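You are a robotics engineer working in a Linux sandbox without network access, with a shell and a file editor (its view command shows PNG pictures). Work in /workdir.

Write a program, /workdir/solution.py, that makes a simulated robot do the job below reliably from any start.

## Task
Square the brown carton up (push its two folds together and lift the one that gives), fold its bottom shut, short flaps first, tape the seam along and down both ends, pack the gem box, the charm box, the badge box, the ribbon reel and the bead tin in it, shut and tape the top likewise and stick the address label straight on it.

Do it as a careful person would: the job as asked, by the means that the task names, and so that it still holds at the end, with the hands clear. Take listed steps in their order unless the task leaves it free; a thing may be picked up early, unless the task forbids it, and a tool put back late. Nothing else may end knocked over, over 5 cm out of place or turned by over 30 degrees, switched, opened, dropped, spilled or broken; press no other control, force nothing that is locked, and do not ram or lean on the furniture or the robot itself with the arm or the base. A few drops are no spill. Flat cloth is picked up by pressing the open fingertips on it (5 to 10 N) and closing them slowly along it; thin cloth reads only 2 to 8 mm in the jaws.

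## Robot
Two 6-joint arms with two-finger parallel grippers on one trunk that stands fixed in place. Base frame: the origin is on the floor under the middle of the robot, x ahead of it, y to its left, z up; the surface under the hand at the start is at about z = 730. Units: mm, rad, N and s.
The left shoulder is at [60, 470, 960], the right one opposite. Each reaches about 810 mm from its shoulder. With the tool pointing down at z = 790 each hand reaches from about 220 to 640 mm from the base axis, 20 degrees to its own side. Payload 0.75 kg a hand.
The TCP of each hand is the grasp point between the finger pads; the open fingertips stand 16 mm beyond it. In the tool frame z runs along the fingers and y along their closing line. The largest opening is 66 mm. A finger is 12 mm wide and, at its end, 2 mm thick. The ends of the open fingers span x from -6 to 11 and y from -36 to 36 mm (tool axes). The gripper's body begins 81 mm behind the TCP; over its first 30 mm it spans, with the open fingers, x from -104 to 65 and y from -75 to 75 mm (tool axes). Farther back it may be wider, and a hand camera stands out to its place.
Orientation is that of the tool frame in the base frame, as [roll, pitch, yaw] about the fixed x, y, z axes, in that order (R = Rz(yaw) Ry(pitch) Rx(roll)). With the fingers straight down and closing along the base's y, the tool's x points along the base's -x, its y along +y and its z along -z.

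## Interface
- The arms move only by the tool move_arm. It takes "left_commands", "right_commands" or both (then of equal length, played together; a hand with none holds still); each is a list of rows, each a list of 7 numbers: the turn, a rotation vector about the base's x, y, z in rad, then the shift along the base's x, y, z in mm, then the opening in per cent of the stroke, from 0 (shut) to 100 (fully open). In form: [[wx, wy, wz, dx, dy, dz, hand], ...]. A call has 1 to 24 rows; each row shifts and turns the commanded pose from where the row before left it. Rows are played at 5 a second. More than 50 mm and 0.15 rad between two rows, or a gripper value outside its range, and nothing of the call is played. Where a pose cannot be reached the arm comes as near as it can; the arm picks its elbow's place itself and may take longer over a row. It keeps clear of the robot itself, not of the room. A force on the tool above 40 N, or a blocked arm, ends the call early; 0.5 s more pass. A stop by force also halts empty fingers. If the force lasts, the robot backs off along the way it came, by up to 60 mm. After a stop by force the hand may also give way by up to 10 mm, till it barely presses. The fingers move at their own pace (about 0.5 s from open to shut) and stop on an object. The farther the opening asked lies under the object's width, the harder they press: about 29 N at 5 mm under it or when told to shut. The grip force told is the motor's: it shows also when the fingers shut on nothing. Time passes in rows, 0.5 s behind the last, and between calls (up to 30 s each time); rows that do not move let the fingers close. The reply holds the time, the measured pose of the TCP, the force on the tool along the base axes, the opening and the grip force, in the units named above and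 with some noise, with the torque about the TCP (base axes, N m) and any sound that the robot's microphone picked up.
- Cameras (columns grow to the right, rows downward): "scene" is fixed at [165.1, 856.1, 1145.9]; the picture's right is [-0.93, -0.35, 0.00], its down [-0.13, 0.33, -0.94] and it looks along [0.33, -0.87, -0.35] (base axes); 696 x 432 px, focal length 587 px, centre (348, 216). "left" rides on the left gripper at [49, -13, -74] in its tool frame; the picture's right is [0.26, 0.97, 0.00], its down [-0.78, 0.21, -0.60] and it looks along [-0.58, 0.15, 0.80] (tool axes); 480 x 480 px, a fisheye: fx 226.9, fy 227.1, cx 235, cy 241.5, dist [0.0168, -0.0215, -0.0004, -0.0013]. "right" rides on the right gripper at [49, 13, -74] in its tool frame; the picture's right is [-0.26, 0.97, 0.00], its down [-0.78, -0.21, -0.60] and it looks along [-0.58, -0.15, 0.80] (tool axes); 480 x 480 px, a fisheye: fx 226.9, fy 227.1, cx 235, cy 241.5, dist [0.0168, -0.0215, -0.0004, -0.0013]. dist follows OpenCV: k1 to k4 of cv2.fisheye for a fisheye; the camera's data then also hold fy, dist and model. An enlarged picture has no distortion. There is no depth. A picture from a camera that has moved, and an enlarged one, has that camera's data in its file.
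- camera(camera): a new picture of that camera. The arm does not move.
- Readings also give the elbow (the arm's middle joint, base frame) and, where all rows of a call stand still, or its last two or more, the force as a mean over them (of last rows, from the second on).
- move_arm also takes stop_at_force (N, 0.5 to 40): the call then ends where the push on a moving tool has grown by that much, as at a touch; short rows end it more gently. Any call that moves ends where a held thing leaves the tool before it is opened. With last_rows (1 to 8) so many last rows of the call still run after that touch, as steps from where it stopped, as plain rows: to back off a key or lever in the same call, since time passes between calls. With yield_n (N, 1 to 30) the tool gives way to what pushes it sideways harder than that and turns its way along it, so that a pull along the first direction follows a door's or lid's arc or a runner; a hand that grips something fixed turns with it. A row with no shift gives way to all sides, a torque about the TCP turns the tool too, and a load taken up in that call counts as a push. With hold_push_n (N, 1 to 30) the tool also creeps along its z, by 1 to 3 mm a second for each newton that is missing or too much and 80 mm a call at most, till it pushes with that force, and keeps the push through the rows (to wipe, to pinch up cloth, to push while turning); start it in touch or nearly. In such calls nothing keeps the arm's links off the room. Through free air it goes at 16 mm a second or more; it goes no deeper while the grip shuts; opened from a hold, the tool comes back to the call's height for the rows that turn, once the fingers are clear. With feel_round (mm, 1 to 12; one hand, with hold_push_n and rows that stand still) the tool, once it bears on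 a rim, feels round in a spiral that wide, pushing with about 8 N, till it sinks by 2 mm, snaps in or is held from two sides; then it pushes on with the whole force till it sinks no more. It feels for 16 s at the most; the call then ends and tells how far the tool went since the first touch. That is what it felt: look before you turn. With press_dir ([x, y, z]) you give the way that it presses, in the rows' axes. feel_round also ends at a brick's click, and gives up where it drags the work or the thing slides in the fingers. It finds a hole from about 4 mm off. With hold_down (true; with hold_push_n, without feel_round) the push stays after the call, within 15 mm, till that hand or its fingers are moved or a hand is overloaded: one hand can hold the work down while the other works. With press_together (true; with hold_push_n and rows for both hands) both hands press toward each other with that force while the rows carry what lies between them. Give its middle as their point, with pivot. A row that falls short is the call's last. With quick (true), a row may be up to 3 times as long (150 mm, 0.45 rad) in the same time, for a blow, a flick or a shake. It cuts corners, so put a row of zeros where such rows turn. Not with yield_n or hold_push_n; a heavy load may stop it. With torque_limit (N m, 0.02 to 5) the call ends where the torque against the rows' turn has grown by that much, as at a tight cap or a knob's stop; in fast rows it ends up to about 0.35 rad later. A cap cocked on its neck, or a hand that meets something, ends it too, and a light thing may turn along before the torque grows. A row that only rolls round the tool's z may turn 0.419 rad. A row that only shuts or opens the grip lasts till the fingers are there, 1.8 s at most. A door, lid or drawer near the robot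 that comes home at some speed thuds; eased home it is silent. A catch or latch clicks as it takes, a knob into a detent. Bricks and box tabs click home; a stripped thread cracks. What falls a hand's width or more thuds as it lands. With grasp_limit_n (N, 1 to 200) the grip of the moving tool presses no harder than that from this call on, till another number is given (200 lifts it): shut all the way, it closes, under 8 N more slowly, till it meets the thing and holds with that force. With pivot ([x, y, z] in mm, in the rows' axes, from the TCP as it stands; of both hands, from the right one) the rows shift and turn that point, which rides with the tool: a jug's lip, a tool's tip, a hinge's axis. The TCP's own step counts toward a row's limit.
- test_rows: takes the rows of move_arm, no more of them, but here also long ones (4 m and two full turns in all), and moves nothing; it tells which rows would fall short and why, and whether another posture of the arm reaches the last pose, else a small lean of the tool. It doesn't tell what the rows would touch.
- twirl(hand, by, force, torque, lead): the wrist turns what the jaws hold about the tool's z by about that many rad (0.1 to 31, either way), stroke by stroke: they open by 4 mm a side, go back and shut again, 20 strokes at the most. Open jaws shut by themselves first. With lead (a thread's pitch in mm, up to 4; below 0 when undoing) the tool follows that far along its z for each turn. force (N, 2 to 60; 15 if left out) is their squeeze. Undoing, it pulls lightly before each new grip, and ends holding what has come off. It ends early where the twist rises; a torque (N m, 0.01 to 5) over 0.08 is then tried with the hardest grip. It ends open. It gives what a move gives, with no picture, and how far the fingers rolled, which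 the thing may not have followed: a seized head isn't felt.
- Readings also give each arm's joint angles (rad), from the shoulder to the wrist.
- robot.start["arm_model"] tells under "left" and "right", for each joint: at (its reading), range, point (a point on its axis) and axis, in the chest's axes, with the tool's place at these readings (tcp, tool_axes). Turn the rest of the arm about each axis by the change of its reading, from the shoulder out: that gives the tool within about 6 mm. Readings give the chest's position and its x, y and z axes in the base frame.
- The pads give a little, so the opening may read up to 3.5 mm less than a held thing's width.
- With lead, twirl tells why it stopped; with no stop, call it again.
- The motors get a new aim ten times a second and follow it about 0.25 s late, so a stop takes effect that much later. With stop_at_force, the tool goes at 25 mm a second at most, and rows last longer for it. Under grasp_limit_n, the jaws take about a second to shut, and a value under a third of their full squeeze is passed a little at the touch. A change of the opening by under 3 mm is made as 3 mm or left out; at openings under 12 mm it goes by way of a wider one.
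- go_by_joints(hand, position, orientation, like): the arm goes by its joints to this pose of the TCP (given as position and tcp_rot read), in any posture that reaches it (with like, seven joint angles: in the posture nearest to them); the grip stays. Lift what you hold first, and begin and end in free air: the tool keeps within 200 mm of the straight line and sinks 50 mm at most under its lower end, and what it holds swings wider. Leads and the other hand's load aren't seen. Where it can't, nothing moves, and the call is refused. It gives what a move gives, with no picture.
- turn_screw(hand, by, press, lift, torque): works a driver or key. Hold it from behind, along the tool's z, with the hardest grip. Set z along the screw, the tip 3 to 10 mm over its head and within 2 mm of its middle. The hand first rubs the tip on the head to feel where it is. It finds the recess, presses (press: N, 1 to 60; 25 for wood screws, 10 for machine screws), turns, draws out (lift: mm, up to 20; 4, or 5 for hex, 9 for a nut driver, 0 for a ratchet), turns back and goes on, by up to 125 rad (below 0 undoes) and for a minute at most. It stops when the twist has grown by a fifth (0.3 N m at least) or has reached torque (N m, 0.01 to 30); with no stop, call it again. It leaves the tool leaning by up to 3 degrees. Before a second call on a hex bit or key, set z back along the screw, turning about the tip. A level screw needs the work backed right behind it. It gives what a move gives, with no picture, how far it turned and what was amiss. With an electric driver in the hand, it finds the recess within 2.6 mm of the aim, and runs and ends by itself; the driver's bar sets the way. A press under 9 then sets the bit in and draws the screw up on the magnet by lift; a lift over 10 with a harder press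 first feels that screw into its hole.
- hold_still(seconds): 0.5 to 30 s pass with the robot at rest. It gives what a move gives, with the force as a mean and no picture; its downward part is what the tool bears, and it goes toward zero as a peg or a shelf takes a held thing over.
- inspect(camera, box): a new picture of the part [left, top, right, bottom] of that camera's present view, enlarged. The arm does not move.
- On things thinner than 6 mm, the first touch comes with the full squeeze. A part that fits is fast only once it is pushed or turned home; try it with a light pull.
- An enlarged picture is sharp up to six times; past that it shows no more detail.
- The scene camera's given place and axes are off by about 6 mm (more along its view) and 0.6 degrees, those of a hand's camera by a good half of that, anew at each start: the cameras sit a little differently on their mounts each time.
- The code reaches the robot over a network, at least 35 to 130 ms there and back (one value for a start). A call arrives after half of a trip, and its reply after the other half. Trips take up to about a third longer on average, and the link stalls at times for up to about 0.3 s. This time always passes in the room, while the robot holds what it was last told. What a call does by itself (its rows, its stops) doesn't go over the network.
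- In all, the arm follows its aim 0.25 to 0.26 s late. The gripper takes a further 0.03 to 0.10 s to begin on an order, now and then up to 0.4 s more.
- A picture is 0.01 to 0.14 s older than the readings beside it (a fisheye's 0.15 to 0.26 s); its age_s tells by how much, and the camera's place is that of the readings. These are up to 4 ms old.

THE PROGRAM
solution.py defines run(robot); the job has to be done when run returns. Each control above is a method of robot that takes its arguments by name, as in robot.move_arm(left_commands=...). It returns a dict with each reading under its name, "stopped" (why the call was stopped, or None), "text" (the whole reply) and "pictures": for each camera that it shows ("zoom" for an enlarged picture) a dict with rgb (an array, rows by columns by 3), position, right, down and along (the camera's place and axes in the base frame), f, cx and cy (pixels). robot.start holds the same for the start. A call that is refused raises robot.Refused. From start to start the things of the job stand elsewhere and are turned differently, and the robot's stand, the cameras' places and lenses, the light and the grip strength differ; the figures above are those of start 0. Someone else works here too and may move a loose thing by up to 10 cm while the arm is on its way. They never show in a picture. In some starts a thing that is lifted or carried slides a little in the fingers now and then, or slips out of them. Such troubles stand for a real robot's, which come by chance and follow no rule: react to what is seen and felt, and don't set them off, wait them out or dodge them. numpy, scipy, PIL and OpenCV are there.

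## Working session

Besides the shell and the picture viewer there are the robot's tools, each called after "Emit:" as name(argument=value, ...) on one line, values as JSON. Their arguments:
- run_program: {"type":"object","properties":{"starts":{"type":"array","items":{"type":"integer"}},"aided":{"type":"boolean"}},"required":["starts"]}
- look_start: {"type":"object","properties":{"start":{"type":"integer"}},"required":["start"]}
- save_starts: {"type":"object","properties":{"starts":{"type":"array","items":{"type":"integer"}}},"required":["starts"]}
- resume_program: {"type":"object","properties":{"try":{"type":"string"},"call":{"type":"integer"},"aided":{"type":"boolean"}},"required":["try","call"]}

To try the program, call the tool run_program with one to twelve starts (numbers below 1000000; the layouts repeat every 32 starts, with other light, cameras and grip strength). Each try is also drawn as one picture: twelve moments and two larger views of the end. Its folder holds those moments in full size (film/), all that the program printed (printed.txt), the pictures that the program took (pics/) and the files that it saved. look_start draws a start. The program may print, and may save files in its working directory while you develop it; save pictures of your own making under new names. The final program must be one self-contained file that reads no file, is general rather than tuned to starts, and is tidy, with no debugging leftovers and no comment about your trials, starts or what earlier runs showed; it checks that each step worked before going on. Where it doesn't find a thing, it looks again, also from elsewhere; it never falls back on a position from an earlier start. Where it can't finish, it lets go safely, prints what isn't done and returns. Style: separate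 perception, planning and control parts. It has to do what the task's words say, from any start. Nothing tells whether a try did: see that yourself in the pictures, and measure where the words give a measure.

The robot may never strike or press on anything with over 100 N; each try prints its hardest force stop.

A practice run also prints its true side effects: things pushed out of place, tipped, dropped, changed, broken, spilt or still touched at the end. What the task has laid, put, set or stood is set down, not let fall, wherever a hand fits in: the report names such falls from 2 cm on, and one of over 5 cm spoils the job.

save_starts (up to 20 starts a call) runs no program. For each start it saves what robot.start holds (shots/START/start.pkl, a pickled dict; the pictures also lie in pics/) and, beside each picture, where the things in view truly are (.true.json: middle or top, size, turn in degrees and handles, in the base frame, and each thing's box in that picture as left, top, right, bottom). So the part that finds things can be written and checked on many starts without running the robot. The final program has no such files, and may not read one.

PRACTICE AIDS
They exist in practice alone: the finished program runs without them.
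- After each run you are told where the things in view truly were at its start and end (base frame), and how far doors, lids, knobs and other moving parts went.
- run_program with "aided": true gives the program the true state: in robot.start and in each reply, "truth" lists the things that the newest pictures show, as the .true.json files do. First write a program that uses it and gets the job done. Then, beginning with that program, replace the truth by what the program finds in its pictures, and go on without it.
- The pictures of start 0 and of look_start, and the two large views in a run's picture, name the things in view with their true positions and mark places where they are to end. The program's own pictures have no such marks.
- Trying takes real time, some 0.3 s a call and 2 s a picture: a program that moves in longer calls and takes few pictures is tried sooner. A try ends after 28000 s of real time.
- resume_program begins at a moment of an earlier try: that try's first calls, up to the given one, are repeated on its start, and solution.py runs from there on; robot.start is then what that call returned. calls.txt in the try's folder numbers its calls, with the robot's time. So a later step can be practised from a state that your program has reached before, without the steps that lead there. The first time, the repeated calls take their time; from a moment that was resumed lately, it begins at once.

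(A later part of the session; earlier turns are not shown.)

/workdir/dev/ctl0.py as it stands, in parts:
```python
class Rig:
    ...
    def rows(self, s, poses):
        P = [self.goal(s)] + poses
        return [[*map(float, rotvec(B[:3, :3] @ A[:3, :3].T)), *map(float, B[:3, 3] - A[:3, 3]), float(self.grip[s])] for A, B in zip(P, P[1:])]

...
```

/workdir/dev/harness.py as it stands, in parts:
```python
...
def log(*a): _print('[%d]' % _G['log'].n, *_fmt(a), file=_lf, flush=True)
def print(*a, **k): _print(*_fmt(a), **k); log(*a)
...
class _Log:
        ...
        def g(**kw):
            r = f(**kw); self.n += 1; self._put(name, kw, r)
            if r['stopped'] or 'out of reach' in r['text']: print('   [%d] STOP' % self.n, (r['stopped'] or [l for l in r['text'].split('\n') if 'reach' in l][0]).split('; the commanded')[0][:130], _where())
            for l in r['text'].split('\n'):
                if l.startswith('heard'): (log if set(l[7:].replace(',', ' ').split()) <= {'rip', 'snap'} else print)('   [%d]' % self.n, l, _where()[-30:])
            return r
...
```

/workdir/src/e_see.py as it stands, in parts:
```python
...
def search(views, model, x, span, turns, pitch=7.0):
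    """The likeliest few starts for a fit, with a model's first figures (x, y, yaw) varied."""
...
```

```bash
cd /workdir; cat runs/099_start116/log.txt | cut -c1-200 | head -150; cat runs/099_start116/printed.txt | cut -c1-200 | tail -60
```

```text
[85] == survey 85 (cpu 15) [504 156   0   2]
[85]    table 732.9 E 349 gun [ 557.3 -178. ] label [ 627.8 -336.3  -24.9] shares [8.7 9.5 9.6 9.8 9.8 9.4 9.1 9.7]
[91] carton [504 155  -1 733   2   0   0   0   0   0] 0.94 err [6.5 2.  2.9] -0.5 | BBF=0 BTF=0 BW=178 FBF=0 FTF=0 LBF=0 LTF=0 LW=2 RBF=-0 RTF=-0 RW=2
[102]       unsettled left [-0.7  1.2 -0.6] [-0.4 -4.3 -2.4  2.   5.  -1.2]
[107]       unsettled left [ 0.4  1.1 -2.8] [ 0.9 -0.2  0.6 -6.6  1.4  5.4]
[109]    ledge -0.24 5 -1.21 [-112.3  -10.7    2.1]
[127] carton [508 157   0 733  90   1   1   0   5   0] 0.89 err [4.3 3.3 2.9] 0.3 | BBF=-1 BTF=0 BW=89 FBF=0 FTF=0 LBF=1 LTF=0 LW=91 RBF=1 RTF=-0 RW=91
[128] == square 128 (cpu 2) [508 157   0  90]
[128] spot [425 -30 152  -2  29  12 -11  67   1  55  67  86  45  42]
[148] carton [424 -23 152 734  91   0  -4   1   1 121] 0.89 err [6.2 3.2 3.9] -0.2 | BBF=-0 BTF=-0 BW=90 FBF=0 FTF=0 LBF=1 LTF=0 LW=91 RBF=1 RTF=-0 RW=90
[167] carton [426 -30 153 733  90  -1  -4   2   0 121] 0.65 err [4.5 2.6 3.3] 1.5 | BBF=1 BTF=-0 BW=90 FBF=0 FTF=0 LBF=1 LTF=0 LW=90 RBF=1 RTF=-0 RW=90
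[183] carton [423 -30 153 734  89   0  -3   2   0 121] 0.68 err [3.8 1.5 3.7] 1.4 | BBF=2 BTF=0 BW=91 FBF=0 FTF=0 LBF=1 LTF=0 LW=89 RBF=1 RTF=-0 RW=89
[184] == stand 184 (cpu 16) [423 -30 153  89]
[184] spot [425 -30 152  -2  29  12 -11  67   1  55  67  86  45  42]
[191]    short [3.9 6.3 0.9] [-11.3   4.4   5.2]
[193]    [193] STOP stopped in row 2 (left hand): the held thing left the tool <shut_carton:2288 fold_short_flaps:2125>
[194]    [194] STOP stopped in row 2 (right hand): the held thing left the tool <shut_carton:2288 fold_short_flaps:2125>
[196]    pinch [16.5, 18.0]
[206] carton [421 -33 149 734  89  83  84  -1  -2 121] 0.74 err [4.  1.2 3.6] 0.9 | BBF=-1 BTF=1 BW=91 FBF=-1 FTF=0 LBF=91 LTF=-0 LW=89 RBF=93 RTF=-0 RW=89
[206] spot [445 -15 148  18  36  10  13  36  69  80  62  42]
[222] carton [446 -13 148 733  90  83  84   0  -1 121] 0.81 err [5.5 2.  3.5] 0.3 | BBF=-0 BTF=0 BW=91 FBF=-1 FTF=0 LBF=91 LTF=-0 LW=89 RBF=92 RTF=-0 RW=89
[227]    near [ 0.5  1.3 -2.8]
[228]    near [ 0.6  1.  -2.3]
[229]    near [0.5 0.1 0.5]
[230]    near [0.5 0.9 1.8]
[231]    near [0.2 0.6 2.6]
[244] hold [1.8 3.8 2.2]
[252] carton [453 -17 149 733  93  90  90  91  87 121] 0.75 err [7.5 4.6 3.3] -0.2 | BBF=90 BTF=0 BW=88 FBF=90 FTF=-0 LBF=92 LTF=-0 LW=89 RBF=93 RTF=-0 RW=92
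[255] tape gun [ 558 -178    2  734] 0.98 err [9.  3.2] -0.1
[255] gun aside -16 13.5
[259] tape gun [ 557 -178    2  734] 0.63 err [8.2 3.2] -0.0
[263]       unsettled right [0.7 0.  0.9] [ 1.1 -6.1  0.9 -1.8  2.5 -4.7]
[264] gun width 22.2
[268]    gun 0.92 [-1.4 -1.6  3.8]
[269] the right hand cannot reach its place; backing off
[269]      at [269] shut_carton:2292 tape_seam:2237 roll:2227 move:1652
[285] carton [451 -18 150 733  92  85  85  53  54 121] 0.70 err [6.6 0.9 3.2] 0.7 | BBF=53 BTF=1 BW=88 FBF=53 FTF=-0 LBF=91 LTF=-0 LW=92 RBF=93 RTF=-0 RW=92
[285] spot [445 -15 148  18  36  10  13  36  69  80  62  41]
[285] slide
[310] carton [445 -14 151 733  87  85  85  53  54 121] 0.87 err [6.9 1.8 3.3] 0.3 | BBF=53 BTF=1 BW=93 FBF=53 FTF=-0 LBF=91 LTF=-0 LW=87 RBF=92 RTF=-0 RW=87
[310] slide
[334] carton [447 -18 149 733  87  84  85  53  54 121] 0.87 err [6.3 0.8 3.2] 0.7 | BBF=53 BTF=0 BW=93 FBF=53 FTF=-0 LBF=91 LTF=-0 LW=87 RBF=92 RTF=-0 RW=87
[339]    near [ 1.4  1.1 -2.6]
[340]    near [ 1.4  2.  -6.6]
[341]    near [ 1.3  4.3 -4.6]
[342]    near [1.  1.7 2. ]
[343]    near [0.8 1.6 2.9]
[356] hold [4.2 4.9 2.6]
[364] carton [456 -17 149 733  93  90  90  90  88 121] 0.69 err [7.  3.4 3.2] -0.5 | BBF=90 BTF=0 BW=88 FBF=90 FTF=2 LBF=92 LTF=-0 LW=87 RBF=96 RTF=-0 RW=92
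[367] tape gun [ 560 -196    2  732] 0.93 err [10.2  2.7] 1.0
[367] gun aside 0 16.77
[372] tape gun [ 558 -196    2  735] 0.76 err [7.9 2.6] 0.7
[375] gun width 22.0
[379]    gun 0.89 [ 16.7  -0.5 -20.4]
[381]    roll (-140, -48, 0) [-2.1 -0.8  3.8]
[384]       unsettled right [-0.3  0.9  0.1] [  3.5  17.4 -30.6  -8.6  15.5   5.2]
[385]    roll (-124, -48, 0) [14.4 -4.5 -3.9]
[386]    [386] heard: rip, rip ut_carton:2292 tape_seam:2240>
[386]    roll (-124, -12, 2) [16.  -3.2 -5. ]
[387]    roll (-100, 24, 22) [-0.2 -4.1 -2.8]
[388]    [388] heard: rip ut_carton:2292 tape_seam:2242>
[388]    roll (-100, 12, 22) [-0.9  1.3  0.6]
[389]    [389] heard: rip ut_carton:2292 tape_seam:2243>
[389]    roll (-45, 12, 22) [-8.3  3.8 -0. ]
[392]    [392] heard: rip, rip ut_carton:2292 tape_seam:2247>
[392]    roll (0, 12, 26.0) [-3.4  2.8 -0.6]
[393]    [393] heard: rip ut_carton:2292 tape_seam:2247>
[393]    roll (50, 12, 31.0) [-8.8  2.1 -1.1]
[394]    roll (100, 12, 36.0) [-6.1  2.7 -1.7]
[398]    roll (114, 12, 42) [-7.2  2.6 -2.6]
[399]    [399] heard: snap ut_carton:2292 tape_seam:2252>
[400]    roll (130, -10, 65) [1.9 1.7 0.1]
[401]    [401] heard: rip ut_carton:2292 tape_seam:2255>
[401]    roll (124, -10, 65) [-18.4   3.2  -4.2]
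[402]    [402] heard: rip, snap ut_carton:2292 tape_seam:2258>
[402]    roll (124, -46, 57) [-23.    3.8   3.4]
[403]    roll (124, -10, 65) [-28.1   8.1  -6. ]
[404]    roll (130, -10, 65) [ 5.7  3.4 -0.7]
[405]    roll (135, 40, 40) [ 3.5 -0.6 -3.6]
[418] carton [451 -30 153 733  92  90  90  85  89 121] 0.71 err [6.2 1.2 3.5] 1.0 | BBF=90 BTF=2 BW=88 FBF=90 FTF=2 LBF=91 LTF=-0 LW=92 RBF=93 RTF=-0 RW=92
[424]    tape + + + + + + + -0 -0 -0 1 1 + 6 7
[430]    tape + + + + + + + 1 1 2 2 1 + 6 7
[430] spot [445 -30 148  18  38  19  15  40  67  72  60  40]
[430] slide
[453] carton [446 -31 150 733  92  90  90  85  87 121] 0.79 err [6.4 1.  3.5] 0.9 | BBF=90 BTF=1 BW=88 FBF=90 FTF=2 LBF=91 LTF=-0 LW=92 RBF=93 RTF=-0 RW=92
[456] hold [-1.6  0.6  2.5]
[462] carton [448 -30 149 733  93  90  90  85  85 121] 0.73 err [6.7 3.8 3.2] 0.1 | BBF=90 BTF=1 BW=88 FBF=90 FTF=0 LBF=91 LTF=-0 LW=92 RBF=93 RTF=-0 RW=92
[465] tape gun [ 561 -201    3  733] 0.98 err [10.1  2.9] 0.3
[465] gun aside -8 14.6
[470] tape gun [ 561 -200    3  733] 0.76 err [9.8 3.9] 0.1
[473] gun width 22.2
[477]    gun 0.93 [ 12.4  -0.6 -13. ]
[479]    roll (-140, -48, 0) [-0.7  1.6  2.7]
[482]       unsettled right [ 0.9  0.8 -0.4] [  6.   22.8 -45.5 -10.   20.6  15.2]
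[483]    roll (-124, -48, 0) [13.9 -6.3 -1.4]
[484]    [484] heard: rip, rip ut_carton:2292 tape_seam:2240>
[484]    roll (-124, -12, 2) [16.4 -5.4 -5.8]
[485]    roll (-100, 24, 22) [ 0.5 -5.2  0.2]
[486]    [486] heard: rip ut_carton:2292 tape_seam:2242>
[486]    roll (-100, 12, 22) [1.7 0.1 0.4]
[487]    [487] heard: rip, rip ut_carton:2292 tape_seam:2243>
[487]    roll (-45, 12, 22) [-4.5  2.2 -0.1]
[490]    [490] heard: rip ut_carton:2292 tape_seam:2247>
[490]    roll (0, 12, 26.0) [ 0.3  2.9 -0.3]
[491]    [491] heard: rip, rip ut_carton:2292 tape_seam:2247>
[491]    roll (50, 12, 31.0) [-2.9  1.5 -1.1]
[492]    roll (100, 12, 36.0) [ 0.8  2.2 -1.5]
[498]    roll (114, 12, 42) [-1.   2.6 -2.4]
[499]    [499] heard: snap ut_carton:2292 tape_seam:2252>
[500]    roll (130, -10, 65) [4.7 1.7 2.4]
[501]    [501] heard: rip ut_carton:2292 tape_seam:2255>
[501]    roll (124, -10, 65) [-8.6  1.7 -1.2]
[502]    [502] heard: rip, snap ut_carton:2292 tape_seam:2258>
[502]    roll (124, -46, 57) [-16.3   1.    3.9]
[503]    [503] heard: rip ut_carton:2292 tape_seam:2258>
[503]    roll (124, -10, 65) [-21.    6.7  -5.9]
[504]    roll (130, -10, 65) [8.3 1.4 2.2]
[505]    roll (135, 40, 40) [ 5.5 -1.3 -0.6]
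[509]    [509] heard: snap n:2292 tape_seam:2264 go:1764>
[520] carton [442 -36 153 733  92  90  90  84  85 121] 0.70 err [5.  1.6 3.3] 0.0 | BBF=90 BTF=1 BW=88 FBF=90 FTF=0 LBF=91 LTF=-0 LW=92 RBF=93 RTF=-0 RW=92
[526]    tape + + + + + + + + 0 -0 0 + + 7 7
[532]    tape + + + + + + + + 0 2 1 + + 11 11
[535] hold [-0.4  2.   2.6]
[541] carton [445 -35 152 733  93  90  90  85  83 121] 0.69 err [9.  4.6 2.9] -1.1 | BBF=90 BTF=1 BW=88 FBF=90 FTF=-0 LBF=91 LTF=-0 LW=92 RBF=93 RTF=-0 RW=92
[544] tape gun [ 564 -213    2  733] 0.95 err [10.   2.1] 0.4
[544] gun aside 0 13.59
[549] tape gun [ 562 -213    2  735] 0.87 err [7.8 1.6] 0.4
[552] gun width 21.8
[556]    gun 0.87 [ 20.3   0.  -25.7]
[558]    roll (-140, -48, 0) [0.7 1.8 3.2]
[561]       unsettled right [ 0.6  1.  -2.4] [  4.4  16.2 -25.9  -5.    8.5   7.2]
[562]    roll (-124, -48, 0) [14.9 -6.1 -2.1]
[563]    [563] heard: rip ut_carton:2292 tape_seam:2240>
[563]    roll (-124, -12, 2) [16.5 -5.  -6.6]
[564]    [564] heard: rip ut_carton:2292 tape_seam:2241>
[564]    roll (-100, 24, 22) [-1.  -4.5 -0.7]
[565]    [565] heard: rip ut_carton:2292 tape_seam:2242>
[565]    roll (-100, 12, 22) [1.3 0.5 0.6]
[566]    [566] heard: rip, rip ut_carton:2292 tape_seam:2243>
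[566]    roll (-45, 12, 22) [-3.   3.5  0.3]
[569]    [569] heard: rip ut_carton:2292 tape_seam:2247>
[569]    roll (0, 12, 26.0) [-4.6  3.7 -0.3]
[570]    [570] heard: rip, rip ut_carton:2292 tape_seam:2247>
[570]    roll (50, 12, 31.0) [-6.3  2.8 -1.2]
[571]    [571] heard: rip ut_carton:2292 tape_seam:2247>
[571]    roll (100, 12, 36.0) [-2.2  2.5 -2. ]
[577]    roll (114, 12, 42) [-2.7  1.7 -2.6]
[579]    roll (130, -10, 65) [ 4.1  2.6 -3.9]
[580]    [580] heard: snap, rip ut_carton:2292 tape_seam:2255>
[580]    roll (124, -10, 65) [-8.   2.7 -3.4]
== survey 85 (cpu 15) [504 156   0   2]
   table 732.9 E 349 gun [ 557.3 -178. ] label [ 627.8 -336.3  -24.9] shares [8.7 9.5 9.6 9.8 9.8 9.4 9.1 9.7]
== square 128 (cpu 2) [508 157   0  90]
spot [425 -30 152  -2  29  12 -11  67   1  55  67  86  45  42]
== stand 184 (cpu 16) [423 -30 153  89]
spot [425 -30 152  -2  29  12 -11  67   1  55  67  86  45  42]
   short [3.9 6.3 0.9] [-11.3   4.4   5.2]
   [193] STOP stopped in row 2 (left hand): the held thing left the tool <shut_carton:2288 fold_short_flaps:2125>
   [194] STOP stopped in row 2 (right hand): the held thing left the tool <shut_carton:2288 fold_short_flaps:2125>
spot [445 -15 148  18  36  10  13  36  69  80  62  42]
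   gun 0.92 [-1.4 -1.6  3.8]
the right hand cannot reach its place; backing off
     at [269] shut_carton:2292 tape_seam:2237 roll:2227 move:1652
spot [445 -15 148  18  36  10  13  36  69  80  62  41]
slide
slide
   gun 0.89 [ 16.7  -0.5 -20.4]
   tape + + + + + + + -0 -0 -0 1 1 + 6 7
   tape + + + + + + + 1 1 2 2 1 + 6 7
spot [445 -30 148  18  38  19  15  40  67  72  60  40]
slide
   gun 0.93 [ 12.4  -0.6 -13. ]
   tape + + + + + + + + 0 -0 0 + + 7 7
   tape + + + + + + + + 0 2 1 + + 11 11
   gun 0.87 [ 20.3   0.  -25.7]
   tape + + + + + + + + + + -0 + + 6 7
   tape + + + + + + + + + + 0 + + 9 9
Not done well: the tape does not show all along the seam and down both ends
== tape 612 (cpu 36) [440 -41 156  92]
turn [440.5   4.4] 18.39
== turn 643 (cpu 1) [443   4  71  89]
spot [435  30 135  31  93  37  38]
spot [435  45 135  31  81  44  21]
== pack 838 (cpu 5) [434  42 135  84]
spot [455 -45 148  28  30  24  16  54  14  27  37  59]
   short [4.5 4.9 0.8] [-6.7  1.6  1.4]
   gun 0.93 [ 2.1 -1.6  1. ]
   [954] STOP stopped in row 8 (right hand): the force on the tool passed its limit at 40 N (the readings are from after the stop) <shut_carton:2292 tape_seam:2264>
a move ended early; backing off
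     at [954] shut_carton:2292 tape_seam:2264 put_back:1891 move:1660
   [960] STOP stopped in row 8 (right hand): the force on the tool passed its limit at 40 N (the readings are from after the stop) <>
the carton is not where it was; backing off
     at [979] shut_carton:2292 tape_seam:2216 update:1862
   [986] STOP stopped in row 8 (right hand): the force on the tool passed its limit at 40 N (the readings are from after the stop) <>
the carton is not where it was; backing off
     at [1003] shut_carton:2292 tape_seam:2216 update:1862
   gun 0.89 [ 2.5 -1.9 -1. ]
   [1077] STOP stopped in row 8 (right hand): the force on the tool passed its limit at 40 N (the readings are from after the stop) <shut_carton:2292 tape_seam:2264>
a move ended early; backing off
     at [1077] shut_carton:2292 tape_seam:2264 put_back:1891 move:1660
   [1083] STOP stopped in row 8 (right hand): the force on the tool passed its limit at 40 N (the readings are from after the stop) <>
FAILED Stuck('a move ended early')
```

```bash
cd /workdir/dev; cat g15.py; cat rips.py; cat harness.py | head -120
```

```text
from u2 import *
import re
run=sys.argv[1]; a,b=map(int,sys.argv[2:4]); L=readlog(run); c=anystate(run); arm=c.arm['right']
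last={}
for n,name,kw,r in L:
    seen=[]
    for t in r.get('truth',[]) or []:
        if 'centre' in t: last[t['name']]=t; seen.append(t['name'])
    if a<=n<=b and 'right_width' in r:
        q=np.delete(np.array(r['right_joint angles']),2); T=chain('right',q+arm.offsets)[0]; g=last['red tape gun']; k=last['brown carton']
        snd=re.findall(r'(?i)(?:sound|microphone|heard)[^\n]*',r['text'])
        print(n,name[:4],len(kw.get('right_commands') or []),'tcp',T[:3,3].round(),'z',T[:3,2].round(2),'w',r['right_width'],'F',np.round(r['right_force']),'gun' if 'red tape gun' in seen else 'old',g['centre'],g['yaw'],g['tilt'],'K',k['centre'][:2],k['yaw'],snd)
import sys,re
for run in sys.argv[1:]:
    out=[]; n=0
    for l in open(f'/workdir/runs/{run}/log.txt'):
        if 'heard' in l: n+=l.count('rip'); out+=['SNAP'] if 'snap' in l else []
        m=re.search(r'roll \((.*?)\) \[(.*)\]',l)
        if m:
            p=[float(x) for x in m[1].split(',')]; g=[float(x) for x in m[2].split()]
            if p[0]==-140: out.append('\n')
            if n or abs(p[0])==124 or p[0]>=100 and p[1]>0 and p[0]<125: out.append('%.0f/%.0f%s'%(p[0]+g[0],p[1]+g[2],'*'*n))
            n=0
    print(run,*out)


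# ================================================================ DEVELOPMENT ONLY
import pickle as _pk, sys as _sys, glob as _glob, traceback as _tb, os as _os, time as _time
np.set_printoptions(precision=1, suppress=True, linewidth=200, legacy='1.25')
_NAMES = {'carton': 'brown carton', 'tape gun': 'red tape gun'}
_print = print
_lf = open('log.txt', 'w')
def _fmt(a): return [round(float(x), 2) if isinstance(x, float) else x for x in a]
def log(*a): _print('[%d]' % _G['log'].n, *_fmt(a), file=_lf, flush=True)
def print(*a, **k): _print(*_fmt(a), **k); log(*a)
note = print
def _trace(e): return '[%d] ' % _G['log'].n + ' '.join('%s:%d' % (f.name, f.lineno) for f in _tb.extract_tb(e.__traceback__)[1:] if f.name not in ('_play', 'g'))
_STEPNAMES = 'survey square stand tape turn pack tape2 label'.split()
class _Log:
    def __init__(self, robot):
        self._r = robot; self.Refused = robot.Refused; self.start = robot.start; self.n = 0; self.truth = {}; self.fresh = {}; self.last = robot.start
        self._f = open('log.pkl', 'wb'); self._put('start', {}, robot.start)
    def _put(self, name, kw, r):
        d = {k: v for k, v in r.items() if k != 'pictures'}
        d['pictures'] = {c: {k: v for k, v in p.items() if k != 'rgb'} for c, p in r.get('pictures', {}).items()}
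        _pk.dump((self.n, name, kw, d), self._f); self._f.flush()
        if r.get('pictures'):
            self.fresh = {t['name']: t for t in r.get('truth', [])}; self.truth.update(self.fresh)
    def __getattr__(self, name):
        f = getattr(self._r, name)
        def g(**kw):
            r = f(**kw); self.n += 1; self._put(name, kw, r)
            if r['stopped'] or 'out of reach' in r['text']: print('   [%d] STOP' % self.n, (r['stopped'] or [l for l in r['text'].split('\n') if 'reach' in l][0]).split('; the commanded')[0][:130], _where())
            for l in r['text'].split('\n'):
                if l.startswith('heard'): (log if set(l[7:].replace(',', ' ').split()) <= {'rip', 'snap'} else print)('   [%d]' % self.n, l, _where()[-30:])
            return r
        return g
def _where(): return '<' + ' '.join('%s:%d' % (f.name, f.lineno) for f in _tb.extract_stack() if f.name in _JOBFUNS and f.name != 'persist')[-70:] + '>'
_JOBFUNS = {n for n, f in list(globals().items()) if callable(f) and hasattr(f, '__code__') and f.__code__.co_varnames[:1] == ('crew',)} | {'go', 'touch', 'settle'}
_G = {}
def _flaps(T): return ' '.join('%s=%.0f' % (''.join(w[0] for w in n.split()[2:]).upper(), t['now']) for n, t in sorted(T.items()) if 'now' in t and n.startswith('brown'))
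_sighted = sighted
def sighted(thing, views, world, anywhere=True):
    ok = _sighted(thing, views, world, anywhere); log = _G['log']; T = log.truth
    if len(views) > 20 and ok: return ok
    if not ok: globals()['log']('NOT SEEN', thing.name); return ok
    t = T.get(_NAMES.get(thing.name, thing.name)); m = thing.match; extra = ''
    if t and thing.name == 'carton':
        c = thing.parts(thing.x)['brown']; extra = 'err %s %.1f | %s' % (min((s.T[:3, 3] - t['centre'] for s in c[::3]), key=np.linalg.norm), wrap(thing.x[2] - t['yaw'], 90), _flaps(T))
    elif t: extra = 'err %s %.1f' % (thing.x[:2] - t['centre'][:2], wrap(thing.x[2] - t['yaw'], 90))
    globals()['log'](thing.name, np.round(thing.x).astype(int), '%.2f' % m.share, extra)
    return ok
def _zoom(p, half=150):
    v = View(_G['log'].start['pictures']['scene'] if 'scene' in _G['log'].start.get('pictures', {}) else _G['log'].camera(camera='scene')['pictures']['scene']); c = v.project(p); r = half * v.f[0] / np.linalg.norm(v.eye - p)
    return _G['log'].inspect(camera='scene', box=[int(max(0, c[0] - r)), int(max(0, c[1] - r)), int(min(696, c[0] + r)), int(min(432, c[1] + r))])
def _tr(tag=''):
    log = _G['log']; log.camera(camera='scene'); c = log.fresh.get('brown carton', {}); globals()['log'](tag, c.get('centre'), c.get('yaw'), c.get('tilt'), _flaps(log.fresh))
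_TG = False
def _tg(K, held, path):
    if not _TG or (path[-1][0] < 100 and path[-1][0] != -124): return
    log = _G['log']; arm = _G['crew'].arm['right']; log.camera(camera='scene'); T = log.fresh; g = T.get('red tape gun'); c = T.get('brown carton')
    if g and c:
        G = arm.at @ held
        globals()['log']('      TG gun', (np.array(g['centre']) - G[:3, 3]) @ K[:3, :3], {k: v for k, v in g.items() if k in ('yaw', 'tilt')}, 'lean %.0f' % (90 - np.degrees(np.arcsin(-G[2, 0]))), 'carton', apply(inv(K), c['centre']), c['yaw'], c.get('tilt'))
class _Pick(_pk.Pickler):
    def persistent_id(self, o):
        if isinstance(o, _Log): return 'log'
        if isinstance(o, type) and o.__name__ in globals() and globals()[o.__name__] is o and o.__module__ == Crew.__module__: return o.__name__
class _Unpick(_pk.Unpickler):
    def persistent_load(self, n): return _G['log'] if n == 'log' else globals()[n]
def _key(r): return '%.0f_%.0f_%.0f' % (r['left_position'][0] // 1, r['right_position'][1] // 1, r['t'] // 1)
def run(robot):
    log = _G['log'] = _Log(robot); first = 0
    if robot.start['t'] > 5:
        best = None
        for f in _glob.glob('/workdir/runs/*/state_*.key'):
            t, *p = map(float, open(f).read().split()); d = abs(t - robot.start['t']) / 20 + np.abs(np.r_[robot.start['left_position'], robot.start['right_position']] - p).max()
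            if best is None or (round(d, 1), -_os.path.getmtime(f)) < best[0]: best = ((round(d, 1), -_os.path.getmtime(f)), f)
        first, log.n, crew = _Unpick(open(best[1][:-4] + '.pkl', 'rb')).load(); crew.reply = robot.start; name = best[1].split('state_')[1][:-4]; first = _STEPNAMES.index({'packspot': 'turn', 'topspot': 'pack'}.get(name, name)) + 1
        c = crew.world.carton
        if len(c.x) == 9: c.x = np.r_[c.x, c.__dict__.pop('rise', 0) or 0]; crew.world.gun.home = None
        print('resumed', best[1][14:], best[0][0])
    else: crew = Crew(log)
    _G['crew'] = crew; open('src.py', 'w').write(open('solution.py').read()) if _os.path.exists('solution.py') else None
    try:
        for k, (_, *step) in list(enumerate(STEPS))[first:]:
            name = _STEPNAMES[k]; t0 = _time.process_time(); persist(crew, *step); crew.wait(0.5); r = crew.reply; crew.reply = {a: b for a, b in r.items() if a != 'pictures'}
            _Pick(open('state_%s.pkl' % name, 'wb')).dump((k + 1, log.n, crew)); open('state_%s.key' % name, 'w').write(' '.join(map(str, [r['t'], *r['left_position'], *r['right_position']])))
            print('== %s %d (cpu %.0f)' % (name, log.n, _time.process_time() - t0), np.round(crew.world.carton.x[[0, 1, 2, 4]]).astype(int))
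            if name == 'survey':
                w = crew.world; print('   table %.1f E %.0f' % (w.table, w.edge), 'gun', w.gun.x[:2], 'label', w.label.x[:3], 'shares', vec(*[t.match.share for t in w.loose]) * 10)
            if name == _STOP: break
    except (Stuck, robot.Refused) as e:
        print('FAILED', repr(e))
    except Exception as e:
        print('CRASH', repr(e), _trace(e))
    finally:
        import resource; globals()['log']('rss', resource.getrusage(resource.RUSAGE_SELF).ru_maxrss // 1024)
def _in(item, view):
    w = _G['crew'].world; K = w.carton.K; T = _G['log'].fresh; ok = _sighted(item, [view], w, False)
    bad = [(n[:5], t.get('tilt')) for n, t in T.items() if any(n == i.name for i in w.packed + [item]) and t.get('tilt', 0) > 12]
    (note if bad or not ok else log)('   in', item.name[:5], ok, apply(inv(K), item.T[:3, 3]) - BERTHS[item.name] - (0, 0, FLOOR), bad)
```

```bash
cd /workdir/dev; cat > tp.py <<'EOF'
import sys,re,glob,os
for d in sorted(glob.glob('/workdir/runs/09[4-9]_start*')+glob.glob('/workdir/runs/1[0-9][0-9]_start*')):
    if len(sys.argv)>1 and not any(a in d for a in sys.argv[1:]): continue
    if not os.path.exists(d+'/log.txt'): continue
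    cur=None; rows=[]; phase='B'
    for l in open(d+'/log.txt'):
        if '== pack' in l: phase='T'
        m=re.search(r'gun aside (\S+)',l)
        if m: aside=m[1]
        m=re.search(r'gun width (\S+)',l)
        if m: w=m[1]
        m=re.search(r'   gun (\S+) \[(.*)\]',l)
        if m: cur=dict(ph=phase,off=[float(x) for x in m[2].split()],w=w,z=[],x=[],tape='',snap=''); rows.append(cur)
        m=re.search(r'roll \((.*?)\) \[(.*)\]',l)
        if m and cur:
            p=[float(x) for x in m[1].split(',')]; g=[float(x) for x in m[2].split()]
            if p[1]==12 and p[0]<120: cur['z'].append(g[2])
            if p[0]==124 or p[0]==-124: cur['x'].append(g[0])
        m=re.search(r'   tape (.*)',l)
        if m and cur: cur['tape']=''.join('+' if (t=='+' or (t!='?' and float(t)>2.5)) else '?' if t=='?' else '.' for t in m[1].split())
    for r in rows: print(d[14:].replace('_start',' ').ljust(8),r['ph'],r['w'],'%5.0f %4.0f'%(r['off'][0],r['off'][2]),r['tape'].ljust(15),' '.join('%4.1f'%z for z in r['z']),'|',' '.join('%3.0f'%z for z in r['x']))
EOF
python3 tp.py 097 099
```

```text
097 103  B 21.8    -1    4 +++++++++++++++ -2.5 -2.6 -3.5 -4.3 -5.0 -6.1 |  13  14 -10 -10 -10 -12 -11
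097 103  T 21.8    -2    2 +++++++++++++++ -2.5 -2.4 -2.7 -2.9 -3.7 -5.8 |  10  13 -10 -12 -11
097 112  B 21.8    10  -12 +++++++++++++++ -2.1 -1.8 -2.0 -2.2 -2.6 -3.0 |  10  13  -8 -15 -20
097 112  T 21.8    16  -17 +++++++++++++++ -2.5 -2.4 -2.5 -2.5 -2.8 -3.8 |   8  10  -8 -14 -13
097 81   B 22.0    -1   -0 +++++++++++++++ -1.8 -1.8 -1.9 -2.5 -2.9 -4.2 |  12  13 -14 -23 -22
097 81   T 21.7    -1   -3 +++++++++++++++ -1.3 -1.3 -1.4 -2.9 -3.3 -4.7 |  11  14 -10 -13 -11
097 82   B 21.8    -4    4 +++++++++++++++ -2.7 -2.7 -2.5 -3.2 -3.7 -4.4 |  12  13 -11 -13 -12
097 82   T 21.9    -5    5 +++++++++++++++ -1.9 -2.4 -2.4 -2.8 -3.2 -4.0 |  12  14 -11 -14 -12
097 83   B 21.8     2   -2 +++++++++++++++ -2.1 -2.0 -2.1 -2.2 -2.6 -3.6 |  12  15 -21 -24 -25
097 83   T 21.8    -4    4 +++++++++++++++ -2.5 -2.1 -2.7 -2.8 -3.5 -4.3 |  15  16 -13 -15 -13
097 87   B 21.9     3   -3 +++++++++++++++ -3.0 -2.8 -2.8 -2.7 -2.7 -2.9 |   8  11  -8 -13 -12
097 87   T 22.1     8   -4 +++++++++++++++ -2.9 -2.8 -2.3 -2.2 -2.4 -2.9 |   9  12  -8 -12 -11
097 88   B 21.8    14  -17 ++++++.....++++ -0.5 -0.9 -1.4 -1.8 -2.4 -3.0 |  13  14 -14 -20 -23
097 88   B 21.8    19  -23 +++++++++++++++ -1.1 -1.3 -1.5 -1.9 -2.4 -2.9 |  11  13 -11 -17 -22
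097 88   T 21.8     6   -7 ++++++++++++.++ -1.6 -1.9 -2.3 -2.8 -3.2 -4.1 |   8  11 -11 -14 -13
097 88   T 21.8    14  -20 +++++++++++++++ -1.7 -2.1 -2.5 -3.0 -3.7 -4.2 |   9  11  -9 -13 -14
097 89   B 21.8    -4    5 +++++++++++++++ -2.4 -2.6 -2.5 -3.2 -3.6 -5.2 |  20  20 -11 -15 -18 -19
097 89   T 21.8    -6    3 +++++++++++++++ -2.6 -2.5 -2.3 -4.4 -5.1 -6.2 |  16  17 -13 -17 -20
097 91   B 21.8     4   -2 +++++++++++++++ -2.5 -2.6 -2.6 -2.9 -3.1 -3.6 |  12  13 -17 -23 -25
097 91   T 21.9    -6    4 +++++++++++++++ -3.1 -3.1 -3.4 -3.8 -4.2 -17.5 |  10  13  -8 -13 -12
097 93   B 21.8    13  -18 +++++++++++..++ -1.8 -1.6 -1.5 -1.4 -1.5 -2.2 |   9  11  -4  -4  -5  -7  -8
097 93   B 21.8    19  -22 +++++++++++++++ -0.5 -0.1 -0.6 -0.6 -0.7 -1.2 |  11  14 -11 -16 -20
097 93   T 21.8     8   -8 +++++++++++++++ -2.5 -1.9 -2.3 -2.4 -2.4 -3.2 |  10  11  -9 -13 -12
097 94   B 21.8     1   -1 +++++++++++++++ -1.9 -1.9 -2.2 -2.5 -2.7 -3.5 |  12  14 -11 -13 -12
097 94   T 21.8    -3    1 +++++++++++++++ -2.3 -2.2 -1.8 -2.7 -3.1 -3.7 |  13  15 -11 -14 -12
099 100  B 21.8     2   -2 +++++++++++++++ -0.6 -0.8 -1.2 -1.5 -2.3 -2.6 |  16  19 -15 -17 -19
099 101  B 22.1    -1    1 +++++++++++++++ -2.5 -3.2 -3.2 -3.8 -4.3 -7.7 |  14  16  -9 -10 -12 -14
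099 101  T 21.8    -0    1 +++++++++++++++ -2.9 -3.5 -3.8 -4.2 -4.8 -13.8 |  14  15 -11 -14 -12
099 104  B 22.5    -3    3 +++++++++++++++ -2.1 -2.2 -2.9 -3.0 -4.1 -5.1 |  18  19 -15 -19 -22
099 104  T 22.8     5   -5 +++++++++++..++ -1.8 -2.0 -2.0 -3.2 -4.0 -5.5 |  19  20 -17 -19 -20 -23 -21
099 104  T 21.9     1   -2 +++++++++++++++ -1.6 -1.6 -1.4 -2.4 -3.6 -4.7 |  18  18 -12 -19 -19
099 106  B 22.1    -4    3 +++++++++++++++ -1.9 -2.0 -2.3 -3.1 -4.1 -5.3 |  18  18 -11 -15 -17
099 116  B 22.2    -1    4                  | 
099 116  B 22.0    17  -20 +++++++.....+++  0.6 -0.0 -0.6 -1.1 -1.7 -2.6 |  14  16 -18 -23 -28
099 116  B 22.2    12  -13 ++++++++...++++  0.4 -0.1 -0.3 -1.1 -1.5 -2.4 |  14  16  -9 -16 -21
099 116  B 21.8    20  -26 ++++++++++.++++  0.6  0.3 -0.3 -1.2 -2.0 -2.6 |  15  16  -8 -15 -20
099 116  T 22.2     2    1                 -1.7 -2.0 -1.9 -2.4 -2.6 -3.4 |  11  12 -12 -15 -14
099 116  T 23.0     2   -1                 -1.2 -1.8 -1.4 -2.8 -3.3 -4.9 |  11  12 -14 -16 -16
099 117  B 22.0     5   -6 +++++++++++++++ -1.1 -1.5 -1.9 -2.2 -2.6 -6.0 |  11  14 -10 -12 -10
099 117  T 22.0    12  -18 +++++++++++++++ -1.2 -1.1 -1.1 -2.1 -2.6 -3.5 |  12  13 -10 -14 -14
099 118  B 21.8    12  -15 +++++++++++++++ -1.5 -1.8 -2.0 -2.4 -3.3 -4.4 |  13  15 -10 -13 -14
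099 118  T 21.8    13  -19 +++++++++++++++ -1.8 -2.1 -1.8 -2.5 -3.0 -3.8 |  13  15 -11 -13 -15
099 122  B 22.4    18  -15 +++++++++++++++ -1.0 -0.9 -1.4 -1.2 -1.2 -1.4 |   9  14  -8 -16 -20
099 124  B 21.8    -1    0 +++++++++++++++ -1.4 -1.1 -1.2 -1.0 -1.6 -2.7 |  17  19 -12 -15 -18
099 124  T 21.8    -2    2 +++++++++++++++ -2.6 -2.1 -1.6 -2.1 -2.0 -3.6 |  17  16 -12 -12 -13 -14 -16
099 125  B 22.1    -8    8                 -3.4 -3.4 -3.1 -3.2 -3.9 -4.3 |  13  14  -7 -12 -10
099 127  B 22.0    -7    5 +++++++++++++++ -1.2 -1.2 -1.1 -1.3 -2.0 -2.7 |  16  19  -9 -13 -14 -16 -18
099 127  T 22.0    -2    5 +++++++++++++++ -1.6 -1.8 -1.3 -2.8 -3.4 -4.7 |  16  17 -12 -14 -19
099 98   B 21.9    14  -17 +++++++++++..++ -1.6 -1.1 -1.6 -2.3 -2.5 -3.0 |  10  12  -9 -12 -12 -14 -14
099 98   B 21.9     4   -3 +++++++++++..++ -2.1 -2.3 -1.6 -2.2 -2.1 -2.8 |  10  13 -10 -12 -12 -14 -12
099 98   B 21.9    15  -15 +++++++++++++++ -1.9 -2.0 -1.7 -2.2 -2.3 -2.9 |  10  13 -11 -17 -20
099 98   T 21.9    15  -17 +++++++++++++++ -2.2 -2.1 -2.0 -2.2 -2.4 -3.2 |  11  12 -12 -14 -15
```

```bash
cd /workdir/dev; python3 rips.py 099_start116 099_start118 099_start98 099_start104 097_start88 099_start127 | cut -c1-220; grep -n "def tape_shown" -A28 ../src/e_see.py; grep -n "def seen_in_hand" -A22 ../src/e_see.py; grep -n "^LONG\|^SHORT\|^TOP\|^BOARD\|HINGE" ../src/b_shapes.py | head
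```

```text
099_start116 
 -110/-52 -108/-17** -101/13* -53/12* -3/11** 41/11* 94/10 107/9 SNAP 106/-14* SNAP 101/-43* 96/-16 
 -110/-49 -108/-18** -98/12* -50/12** 0/12* 47/11** 101/10 113/10 SNAP 115/-11* SNAP 108/-42* 103/-16* SNAP 
 -109/-50 -108/-19* -101/23* -99/13* -48/12** -5/12* 44/11** 98/10* 111/9 SNAP 116/-13* SNAP 109/-48* 104/-17 
 -113/-50* SNAP -112/-18** -102/10* -52/10* -8/10** 44/10** 93/9** 105/9* 112/-11* SNAP 109/-48** SNAP 110/-16** SNAP 
 -113/-56* SNAP -112/-25** -101/11* -53/10* -6/11** 40/9* 89/9*** 104/7* 110/-20* SNAP 108/-54** SNAP 108/-21** SNAP
099_start118 
 -111/-51* -109/-20* -98/10* -51/10** -12/10** 40/10** 92/9** 106/8* 114/-15* 111/-50* 110/-18* SNAP 
 SNAP -111/-49** SNAP -109/-18** -98/10* -50/10** -2/10** 44/10** 94/9** 108/8 113/-12* SNAP 111/-48** SNAP 109/-16** SNAP
099_start98 
 -114/-51* -112/-17* -98/10* -52/11** -10/10* 43/10** 90/10** 104/9 115/-10 112/-8 112/-3 110/-46 110/-13 SNAP 
 -114/-44* -111/-14* -98/10* -50/10** -4/10** 42/10** 94/10** 107/9 114/-9 112/-6 112/0 110/-43 112/-13 SNAP 
 -114/-49* -111/-17* -99/10* -53/10** -5/10* 41/10*** 94/10** 107/9 113/-13* 107/-47* 104/-16* SNAP 
 -113/-48* SNAP -112/-19*** -98/10* -52/10** -7/10* 44/10*** 91/10*** 106/9 112/-14* SNAP 110/-49** SNAP 109/-18** SNAP
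099_start104 
 -106/-47* -105/-15* -99/10* -52/10** -8/9** 43/9** 91/8** 106/7* 109/-11* SNAP 105/-45* 102/-13* SNAP 
 -105/-51* SNAP -104/-18** -99/10* -50/10** -1/10* 47/9** 94/8** 109/6* 107/-13 105/-8 104/-2 SNAP 101/-47 103/-15 
 -106/-52* SNAP -106/-18** -98/10* -48/10** -1/11** 46/10** 96/8*** 110/7 112/-15* SNAP 105/-47* SNAP 105/-15** SNAP
097_start88 
 -111/-47* -110/-16* -98/12* -50/11* -6/11** SNAP 93/10 109/9 110/-13* SNAP 104/-44 101/-18* SNAP 
 -113/-46* -111/-14* -98/11* -49/11** -3/10* 45/10*** 96/10*** 110/9 113/-11* 107/-45* SNAP 102/-14* SNAP 
 -116/-48* SNAP -113/-17** -101/10* -53/10* -9/10** 44/9** 91/9* 106/8* 113/-10* 110/-46 111/-14 SNAP 
 SNAP -115/-48** -113/-17* -101/10* -52/10* -10/10* 42/9** 93/8** 108/8* 115/-11* SNAP 111/-46** SNAP 110/-15** SNAP
099_start127 
 -108/-47* -105/-13* -100/11* -50/11** -5/11* 42/11** 92/10** 107/9 115/-10 111/-4 110/1* SNAP 108/-42* 106/-13* SNAP 
 SNAP -108/-50** SNAP -107/-18** -100/10* -53/10** -5/11* 43/9** 94/9*** 106/7 112/-14* SNAP 110/-48** SNAP 105/-15** SNAP
216:def tape_shown(views, K):
217-    """For each stretch of the seam and of both ends, how much redder it is than the card beside it; infinite for one
218-    that no view shows."""
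219-    stretches = [((s, 0, TOP), UP) for s in np.linspace(-90, 90, 11)]
220-    stretches += [((end * (LONG + BOARD), 0, TOP - z), vec(end, 0, 0)) for end in (1, -1) for z in (18, 28)]
221-    across = np.outer([(7, 10, 13), (-7, -10, -13), (42, 48, 54), (-42, -48, -54)], (0, 1, 0))
222-    logs = [np.log(cv2.GaussianBlur(v.rgb.astype(np.float32), (0, 0), 0.7) + 5) for v in views]
223-    found = []
224-    for point, normal in stretches:
225-        pts, seen = apply(K, point + across), []
226-        for v, image in zip(views, logs):
227-            px, rays = v.project(pts), pts - v.eye
228-            hidden = any((s.entry(v.eye, rays) < 1).any() for s in v.screens)
229-            if not hidden and sample(v.free, px).min() > 0.5 and unit(rays[0]) @ K[:3, :3] @ normal < -0.12:
230-                red = np.median((sample(image, px) @ (1, -1, 0)).reshape(4, 3), 1)
231-                seen.append(red[:2].min() - red[2:].mean())
232-        found.append(max(seen, default=np.inf))
233-    return np.array(found)
234-
235-
236-def seen_inside(item, view, K):
237-    """Whether enough of an item's colour shows in the open carton, thin lines left out."""
238-    grid = np.stack(np.meshgrid(np.arange(-120, 121.0), np.arange(-82, 83.0), [0.0], indexing='ij'), -1)[:, :, 0]
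239-    px = view.project(apply(K, grid))
240-    coloured = sample(view.tint(item.colour), px) * sample(view.free, px) > 0.6
241-    return ndimage.binary_opening(coloured, np.ones((4, 4))).sum() > 500
186:def seen_in_hand(thing, view, held):
187-    """A held thing's pose in the tool's axes, from the pose that it should have; None if it is far from that."""
188-    slid = lambda x: pose(ry(x[3]) @ rx(x[4]) @ rz(x[5]), x[:3]) @ held
189-    model = lambda x: thing.parts_at(view.tool @ slid(x))
190-    found = [fit([view], model, vec(0, 0, z, turn, 0, 0), (8, 1.5, 8, 10, thing.play, thing.play), 3, (16, 10, 5, 3))
191-             for z, turn in ((0, 0), (0, 12), (0, -12), (10, 0))]
192-    best = max(found, key=lambda m: m.hits * m.share)
193-    thing.match = best
194-    return slid(best.x) if best.share >= 0.5 and best.hits >= 20 else None
195-
196-
197-def label_in_hand(label, views, tool, held):
198-    """The held label's pose in the tool's axes, from the pose that it should have; None if it is not there."""
199-    grip = shift(label.HELD, 0, 0)
200-    slid = lambda x: held @ grip @ pose(rz(x[2]), (x[0], x[1], 0)) @ inv(grip)
201-    model = lambda x: {'white': label.drooping(tool @ slid(x), x[3])}
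202-    found = [fit(views, model, vec(0, 0, turn, droop), (3, 6, 10, 15), 4, (16, 10, 5, 3))
203-             for turn in (0, -10, 10) for droop in (5, 25)]
204-    label.match = max(found, key=lambda m: m.hits * m.share)
205-    return slid(label.match.x) if label.match.share >= 0.4 and label.match.hits >= 15 else None
206-
207-
208-def label_on_top(label, views, K):
92:BOARD = 3.5
93:LONG, SHORT = 110.0, 75.0
94:LONG_HINGE, SHORT_HINGE, LONG_FLAP, SHORT_FLAP = 46.0, 42.0, 75.0, 71.0
96:TOP, ON_FLAPS, ON_BOTTOM, FLOOR = LONG_HINGE + BOARD, LONG_HINGE + LONG_FLAP, 47.0, -39.5
104:    sizes = 2 * ((SHORT, SHORT_HINGE, SHORT_FLAP),) + 2 * ((LONG, LONG_HINGE, LONG_FLAP),)
```

```bash
cd /workdir/dev; cat vs.py; grep -n "camera" ../runs/099_start116/calls.txt | awk '{print $1,$2,$3,$4,$5}' | sed -n 50,110p | tr '\n' ';' | cut -c1-2500
```

```text
from u2 import *
V=views(sys.argv[1]); ns=[int(a) for a in sys.argv[3:]] or list(V)
ims=[]
for n in ns:
    k=min(V,key=lambda m:abs(m-n)); im=V[k].rgb.copy(); cv2.putText(im,str(k),(5,20),0,0.7,(255,255,0),2); ims.append(im)
save(tile(ims,int(sys.argv[2])))
330:330 600.0 s camera ;334:334 607.3 s camera ;361:361 640.8 s camera ;364:364 643.8 s camera ;367:367 646.9 s camera ;372:372 656.5 s camera ;379:379 668.6 s camera ;415:415 746.5 s camera ;418:418 752.2 s camera ;421:421 755.0 s camera ;424:424 758.3 s camera ;427:427 760.6 s camera ;430:430 762.9 s camera ;450:450 800.7 s camera ;453:453 806.6 s camera ;459:459 813.8 s camera ;462:462 816.7 s camera ;465:465 819.5 s camera ;470:470 829.3 s camera ;477:477 841.5 s camera ;517:517 925.6 s camera ;520:520 931.3 s camera ;523:523 933.7 s camera ;526:526 937.0 s camera ;529:529 939.3 s camera ;532:532 941.6 s camera ;538:538 951.8 s camera ;541:541 954.6 s camera ;544:544 957.5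 s camera ;549:549 967.3 s camera ;556:556 979.4 s camera ;596:596 1063.5 s camera ;599:599 1069.3 s camera ;602:602 1071.7 s camera ;605:605 1075.0 s camera ;608:608 1077.3 s camera ;611:611 1079.6 s camera ;637:637 1130.2 s camera ;642:642 1139.0 s camera ;646:646 1144.0 s camera ;649:649 1146.3 s camera ;653:653 1153.2 s camera ;661:661 1165.5 s camera ;664:664 1167.4 s camera ;672:672 1179.3 s camera ;675:675 1184.0 s camera ;688:688 1205.9 s camera ;691:691 1209.8 s camera ;694:694 1212.4 s camera ;698:698 1219.5 s camera ;709:709 1234.7 s camera ;712:712 1239.2 s camera ;723:723 1253.7 s camera ;726:726 1258.0 s camera ;738:738 1278.1 s camera ;741:741 1282.3 s camera ;744:744 1284.8 s camera ;748:748 1291.2 s camera ;757:757 1304.8 s camera ;760:760 1306.7 s camera ;769:769 1320.6 s camera ;
```

```bash
cd /workdir/runs; grep -H "left the tool\|slipped\|was moved\|was lost" 09[0-9]_start*/printed.txt | grep -v fold_short | cut -c1-190; ls -d 09[0-9]_start* | wc -l; tail -32 099_start125/printed.txt | cut -c1-200
```

```text
092_start15/printed.txt:   [520] STOP stopped in row 3 (left hand): the held thing left the tool <pack:2306 pack_item:2285 take_item:2269>
092_start15/printed.txt:the grip was lost; backing off
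095_start77/printed.txt:   [771] STOP stopped in row 6 (right hand): the held thing left the tool <shut_carton:2277 tape_seam:2204 take_gun:2195>
095_start77/printed.txt:the grip was lost; backing off
095_start77/printed.txt:   [892] STOP stopped in row 8 (right hand): the held thing left the tool <shut_carton:2277 tape_seam:2249>
095_start77/printed.txt:the grip was lost; backing off
095_start78/printed.txt:   [351] STOP stopped in row 4 (left hand): the held thing left the tool <pack:2369 pack_item:2360 put_in:2325 go:1762>
095_start78/printed.txt:the grip was lost; backing off
097_start82/printed.txt:   [337] STOP stopped in row 5 (left hand): the held thing left the tool <pack:2368 pack_item:2357 take_item:2317>
097_start82/printed.txt:the grip was lost; backing off
097_start82/printed.txt:   [605] STOP stopped in row 5 (right hand): the held thing left the tool <shut_carton:2277 tape_seam:2204 take_gun:2195>
097_start82/printed.txt:the grip was lost; backing off
097_start87/printed.txt:   [440] STOP stopped in row 7 (left hand): the held thing left the tool <pack:2368 pack_item:2359 put_in:2325 go:1755>
097_start87/printed.txt:the grip was lost; backing off
097_start87/printed.txt:   [538] STOP stopped in row 4 (left hand): the held thing left the tool <pack:2368 pack_item:2359 put_in:2325 go:1755>
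097_start87/printed.txt:the grip was lost; backing off
098_start126/printed.txt:the grip was lost; backing off
099_start100/printed.txt:   [147] STOP stopped in row 12 (left hand): the held thing left the tool <stand_for_shutting:2100 stand_at_best:2089 carry_carton:2049>
099_start100/printed.txt:the grip was lost; backing off
099_start122/printed.txt:the badge box was moved; backing off
099_start125/printed.txt:   [263] STOP stopped in row 4 (right hand): the held thing left the tool <shut_carton:2292 tape_seam:2264>
099_start125/printed.txt:the grip was lost; backing off
60
   [376] STOP stopped in row 2 (right hand): the force on the tool passed its limit at 40 N (the readings are from after the stop) <shut_carton:2292 tape_seam:2219>
   [377] STOP stopped in row 3 (right hand): the force on the tool passed its limit at 40 N (the readings are from after the stop) <shut_carton:2292 tape_seam:2219>
   [378] STOP stopped in row 3 (right hand): the force on the tool passed its limit at 40 N (the readings are from after the stop) <shut_carton:2292 tape_seam:2219>
   [387] STOP stopped in row 5 (right hand): the force on the tool passed its limit at 40 N (the readings are from after the stop) <shut_carton:2292 tape_seam:2219 take_gun:2197>
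a move ended early; backing off
     at [387] take_gun:2197 move:1660
   [399] STOP stopped in row 7 (right hand): the force on the tool passed its limit at 44 N (the readings are from after the stop) <shut_carton:2292 tape_seam:2219 take_gun:2197>
a move ended early; backing off
     at [399] take_gun:2197 move:1660
   [410] STOP right hand out of reach, approached as far as the arm can: row 2 (row 2: joint 4 at its end (1 is at the shoulder); short by 6.0 m <shut_carton:2292 tape_seam:2219 take_gun:2197>
   [414] STOP right hand out of reach, approached as far as the arm can: row 1 (row 1: joint 4 at its end (1 is at the shoulder); short by 28.0  <shut_carton:2292 tape_seam:2219 take_gun:2202 settle:1
a move ended early; backing off
     at [414] take_gun:2202 settle:1676
a move ended early; backing off
     at [419] shut_carton:2292 tape_seam:2219 persist:1959 take_gun:2202 settle:1676
spot [415 -60 148  92  25  46 -25  51  56  76  49  40]
   [448] STOP stopped in row 5 (right hand): the force on the tool passed its limit at 40 N (the readings are from after the stop) <shut_carton:2292 tape_seam:2219 take_gun:2197>
a move ended early; backing off
     at [448] take_gun:2197 move:1660
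   [460] STOP stopped in row 6 (right hand): the force on the tool passed its limit at 40 N (the readings are from after the stop) <shut_carton:2292 tape_seam:2219 take_gun:2197>
a move ended early; backing off
     at [460] take_gun:2197 move:1660
   [471] STOP right hand out of reach, approached as far as the arm can: row 2 (row 2: joint 4 at its end (1 is at the shoulder); short by 7.0 m <shut_carton:2292 tape_seam:2219 take_gun:2197>
   [475] STOP right hand out of reach, approached as far as the arm can: row 1 (row 1: joint 4 at its end (1 is at the shoulder); short by 26.0  <shut_carton:2292 tape_seam:2219 take_gun:2202 settle:1
a move ended early; backing off
     at [475] take_gun:2202 settle:1676
   [487] STOP stopped in row 5 (right hand): the force on the tool passed its limit at 40 N (the readings are from after the stop) <shut_carton:2292 tape_seam:2219 take_gun:2197>
a move ended early; backing off
     at [487] take_gun:2197 move:1660
a move ended early; backing off
     at [492] shut_carton:2292 tape_seam:2219 persist:1959 take_gun:2197 move:1660
FAILED Stuck('a move ended early')
```

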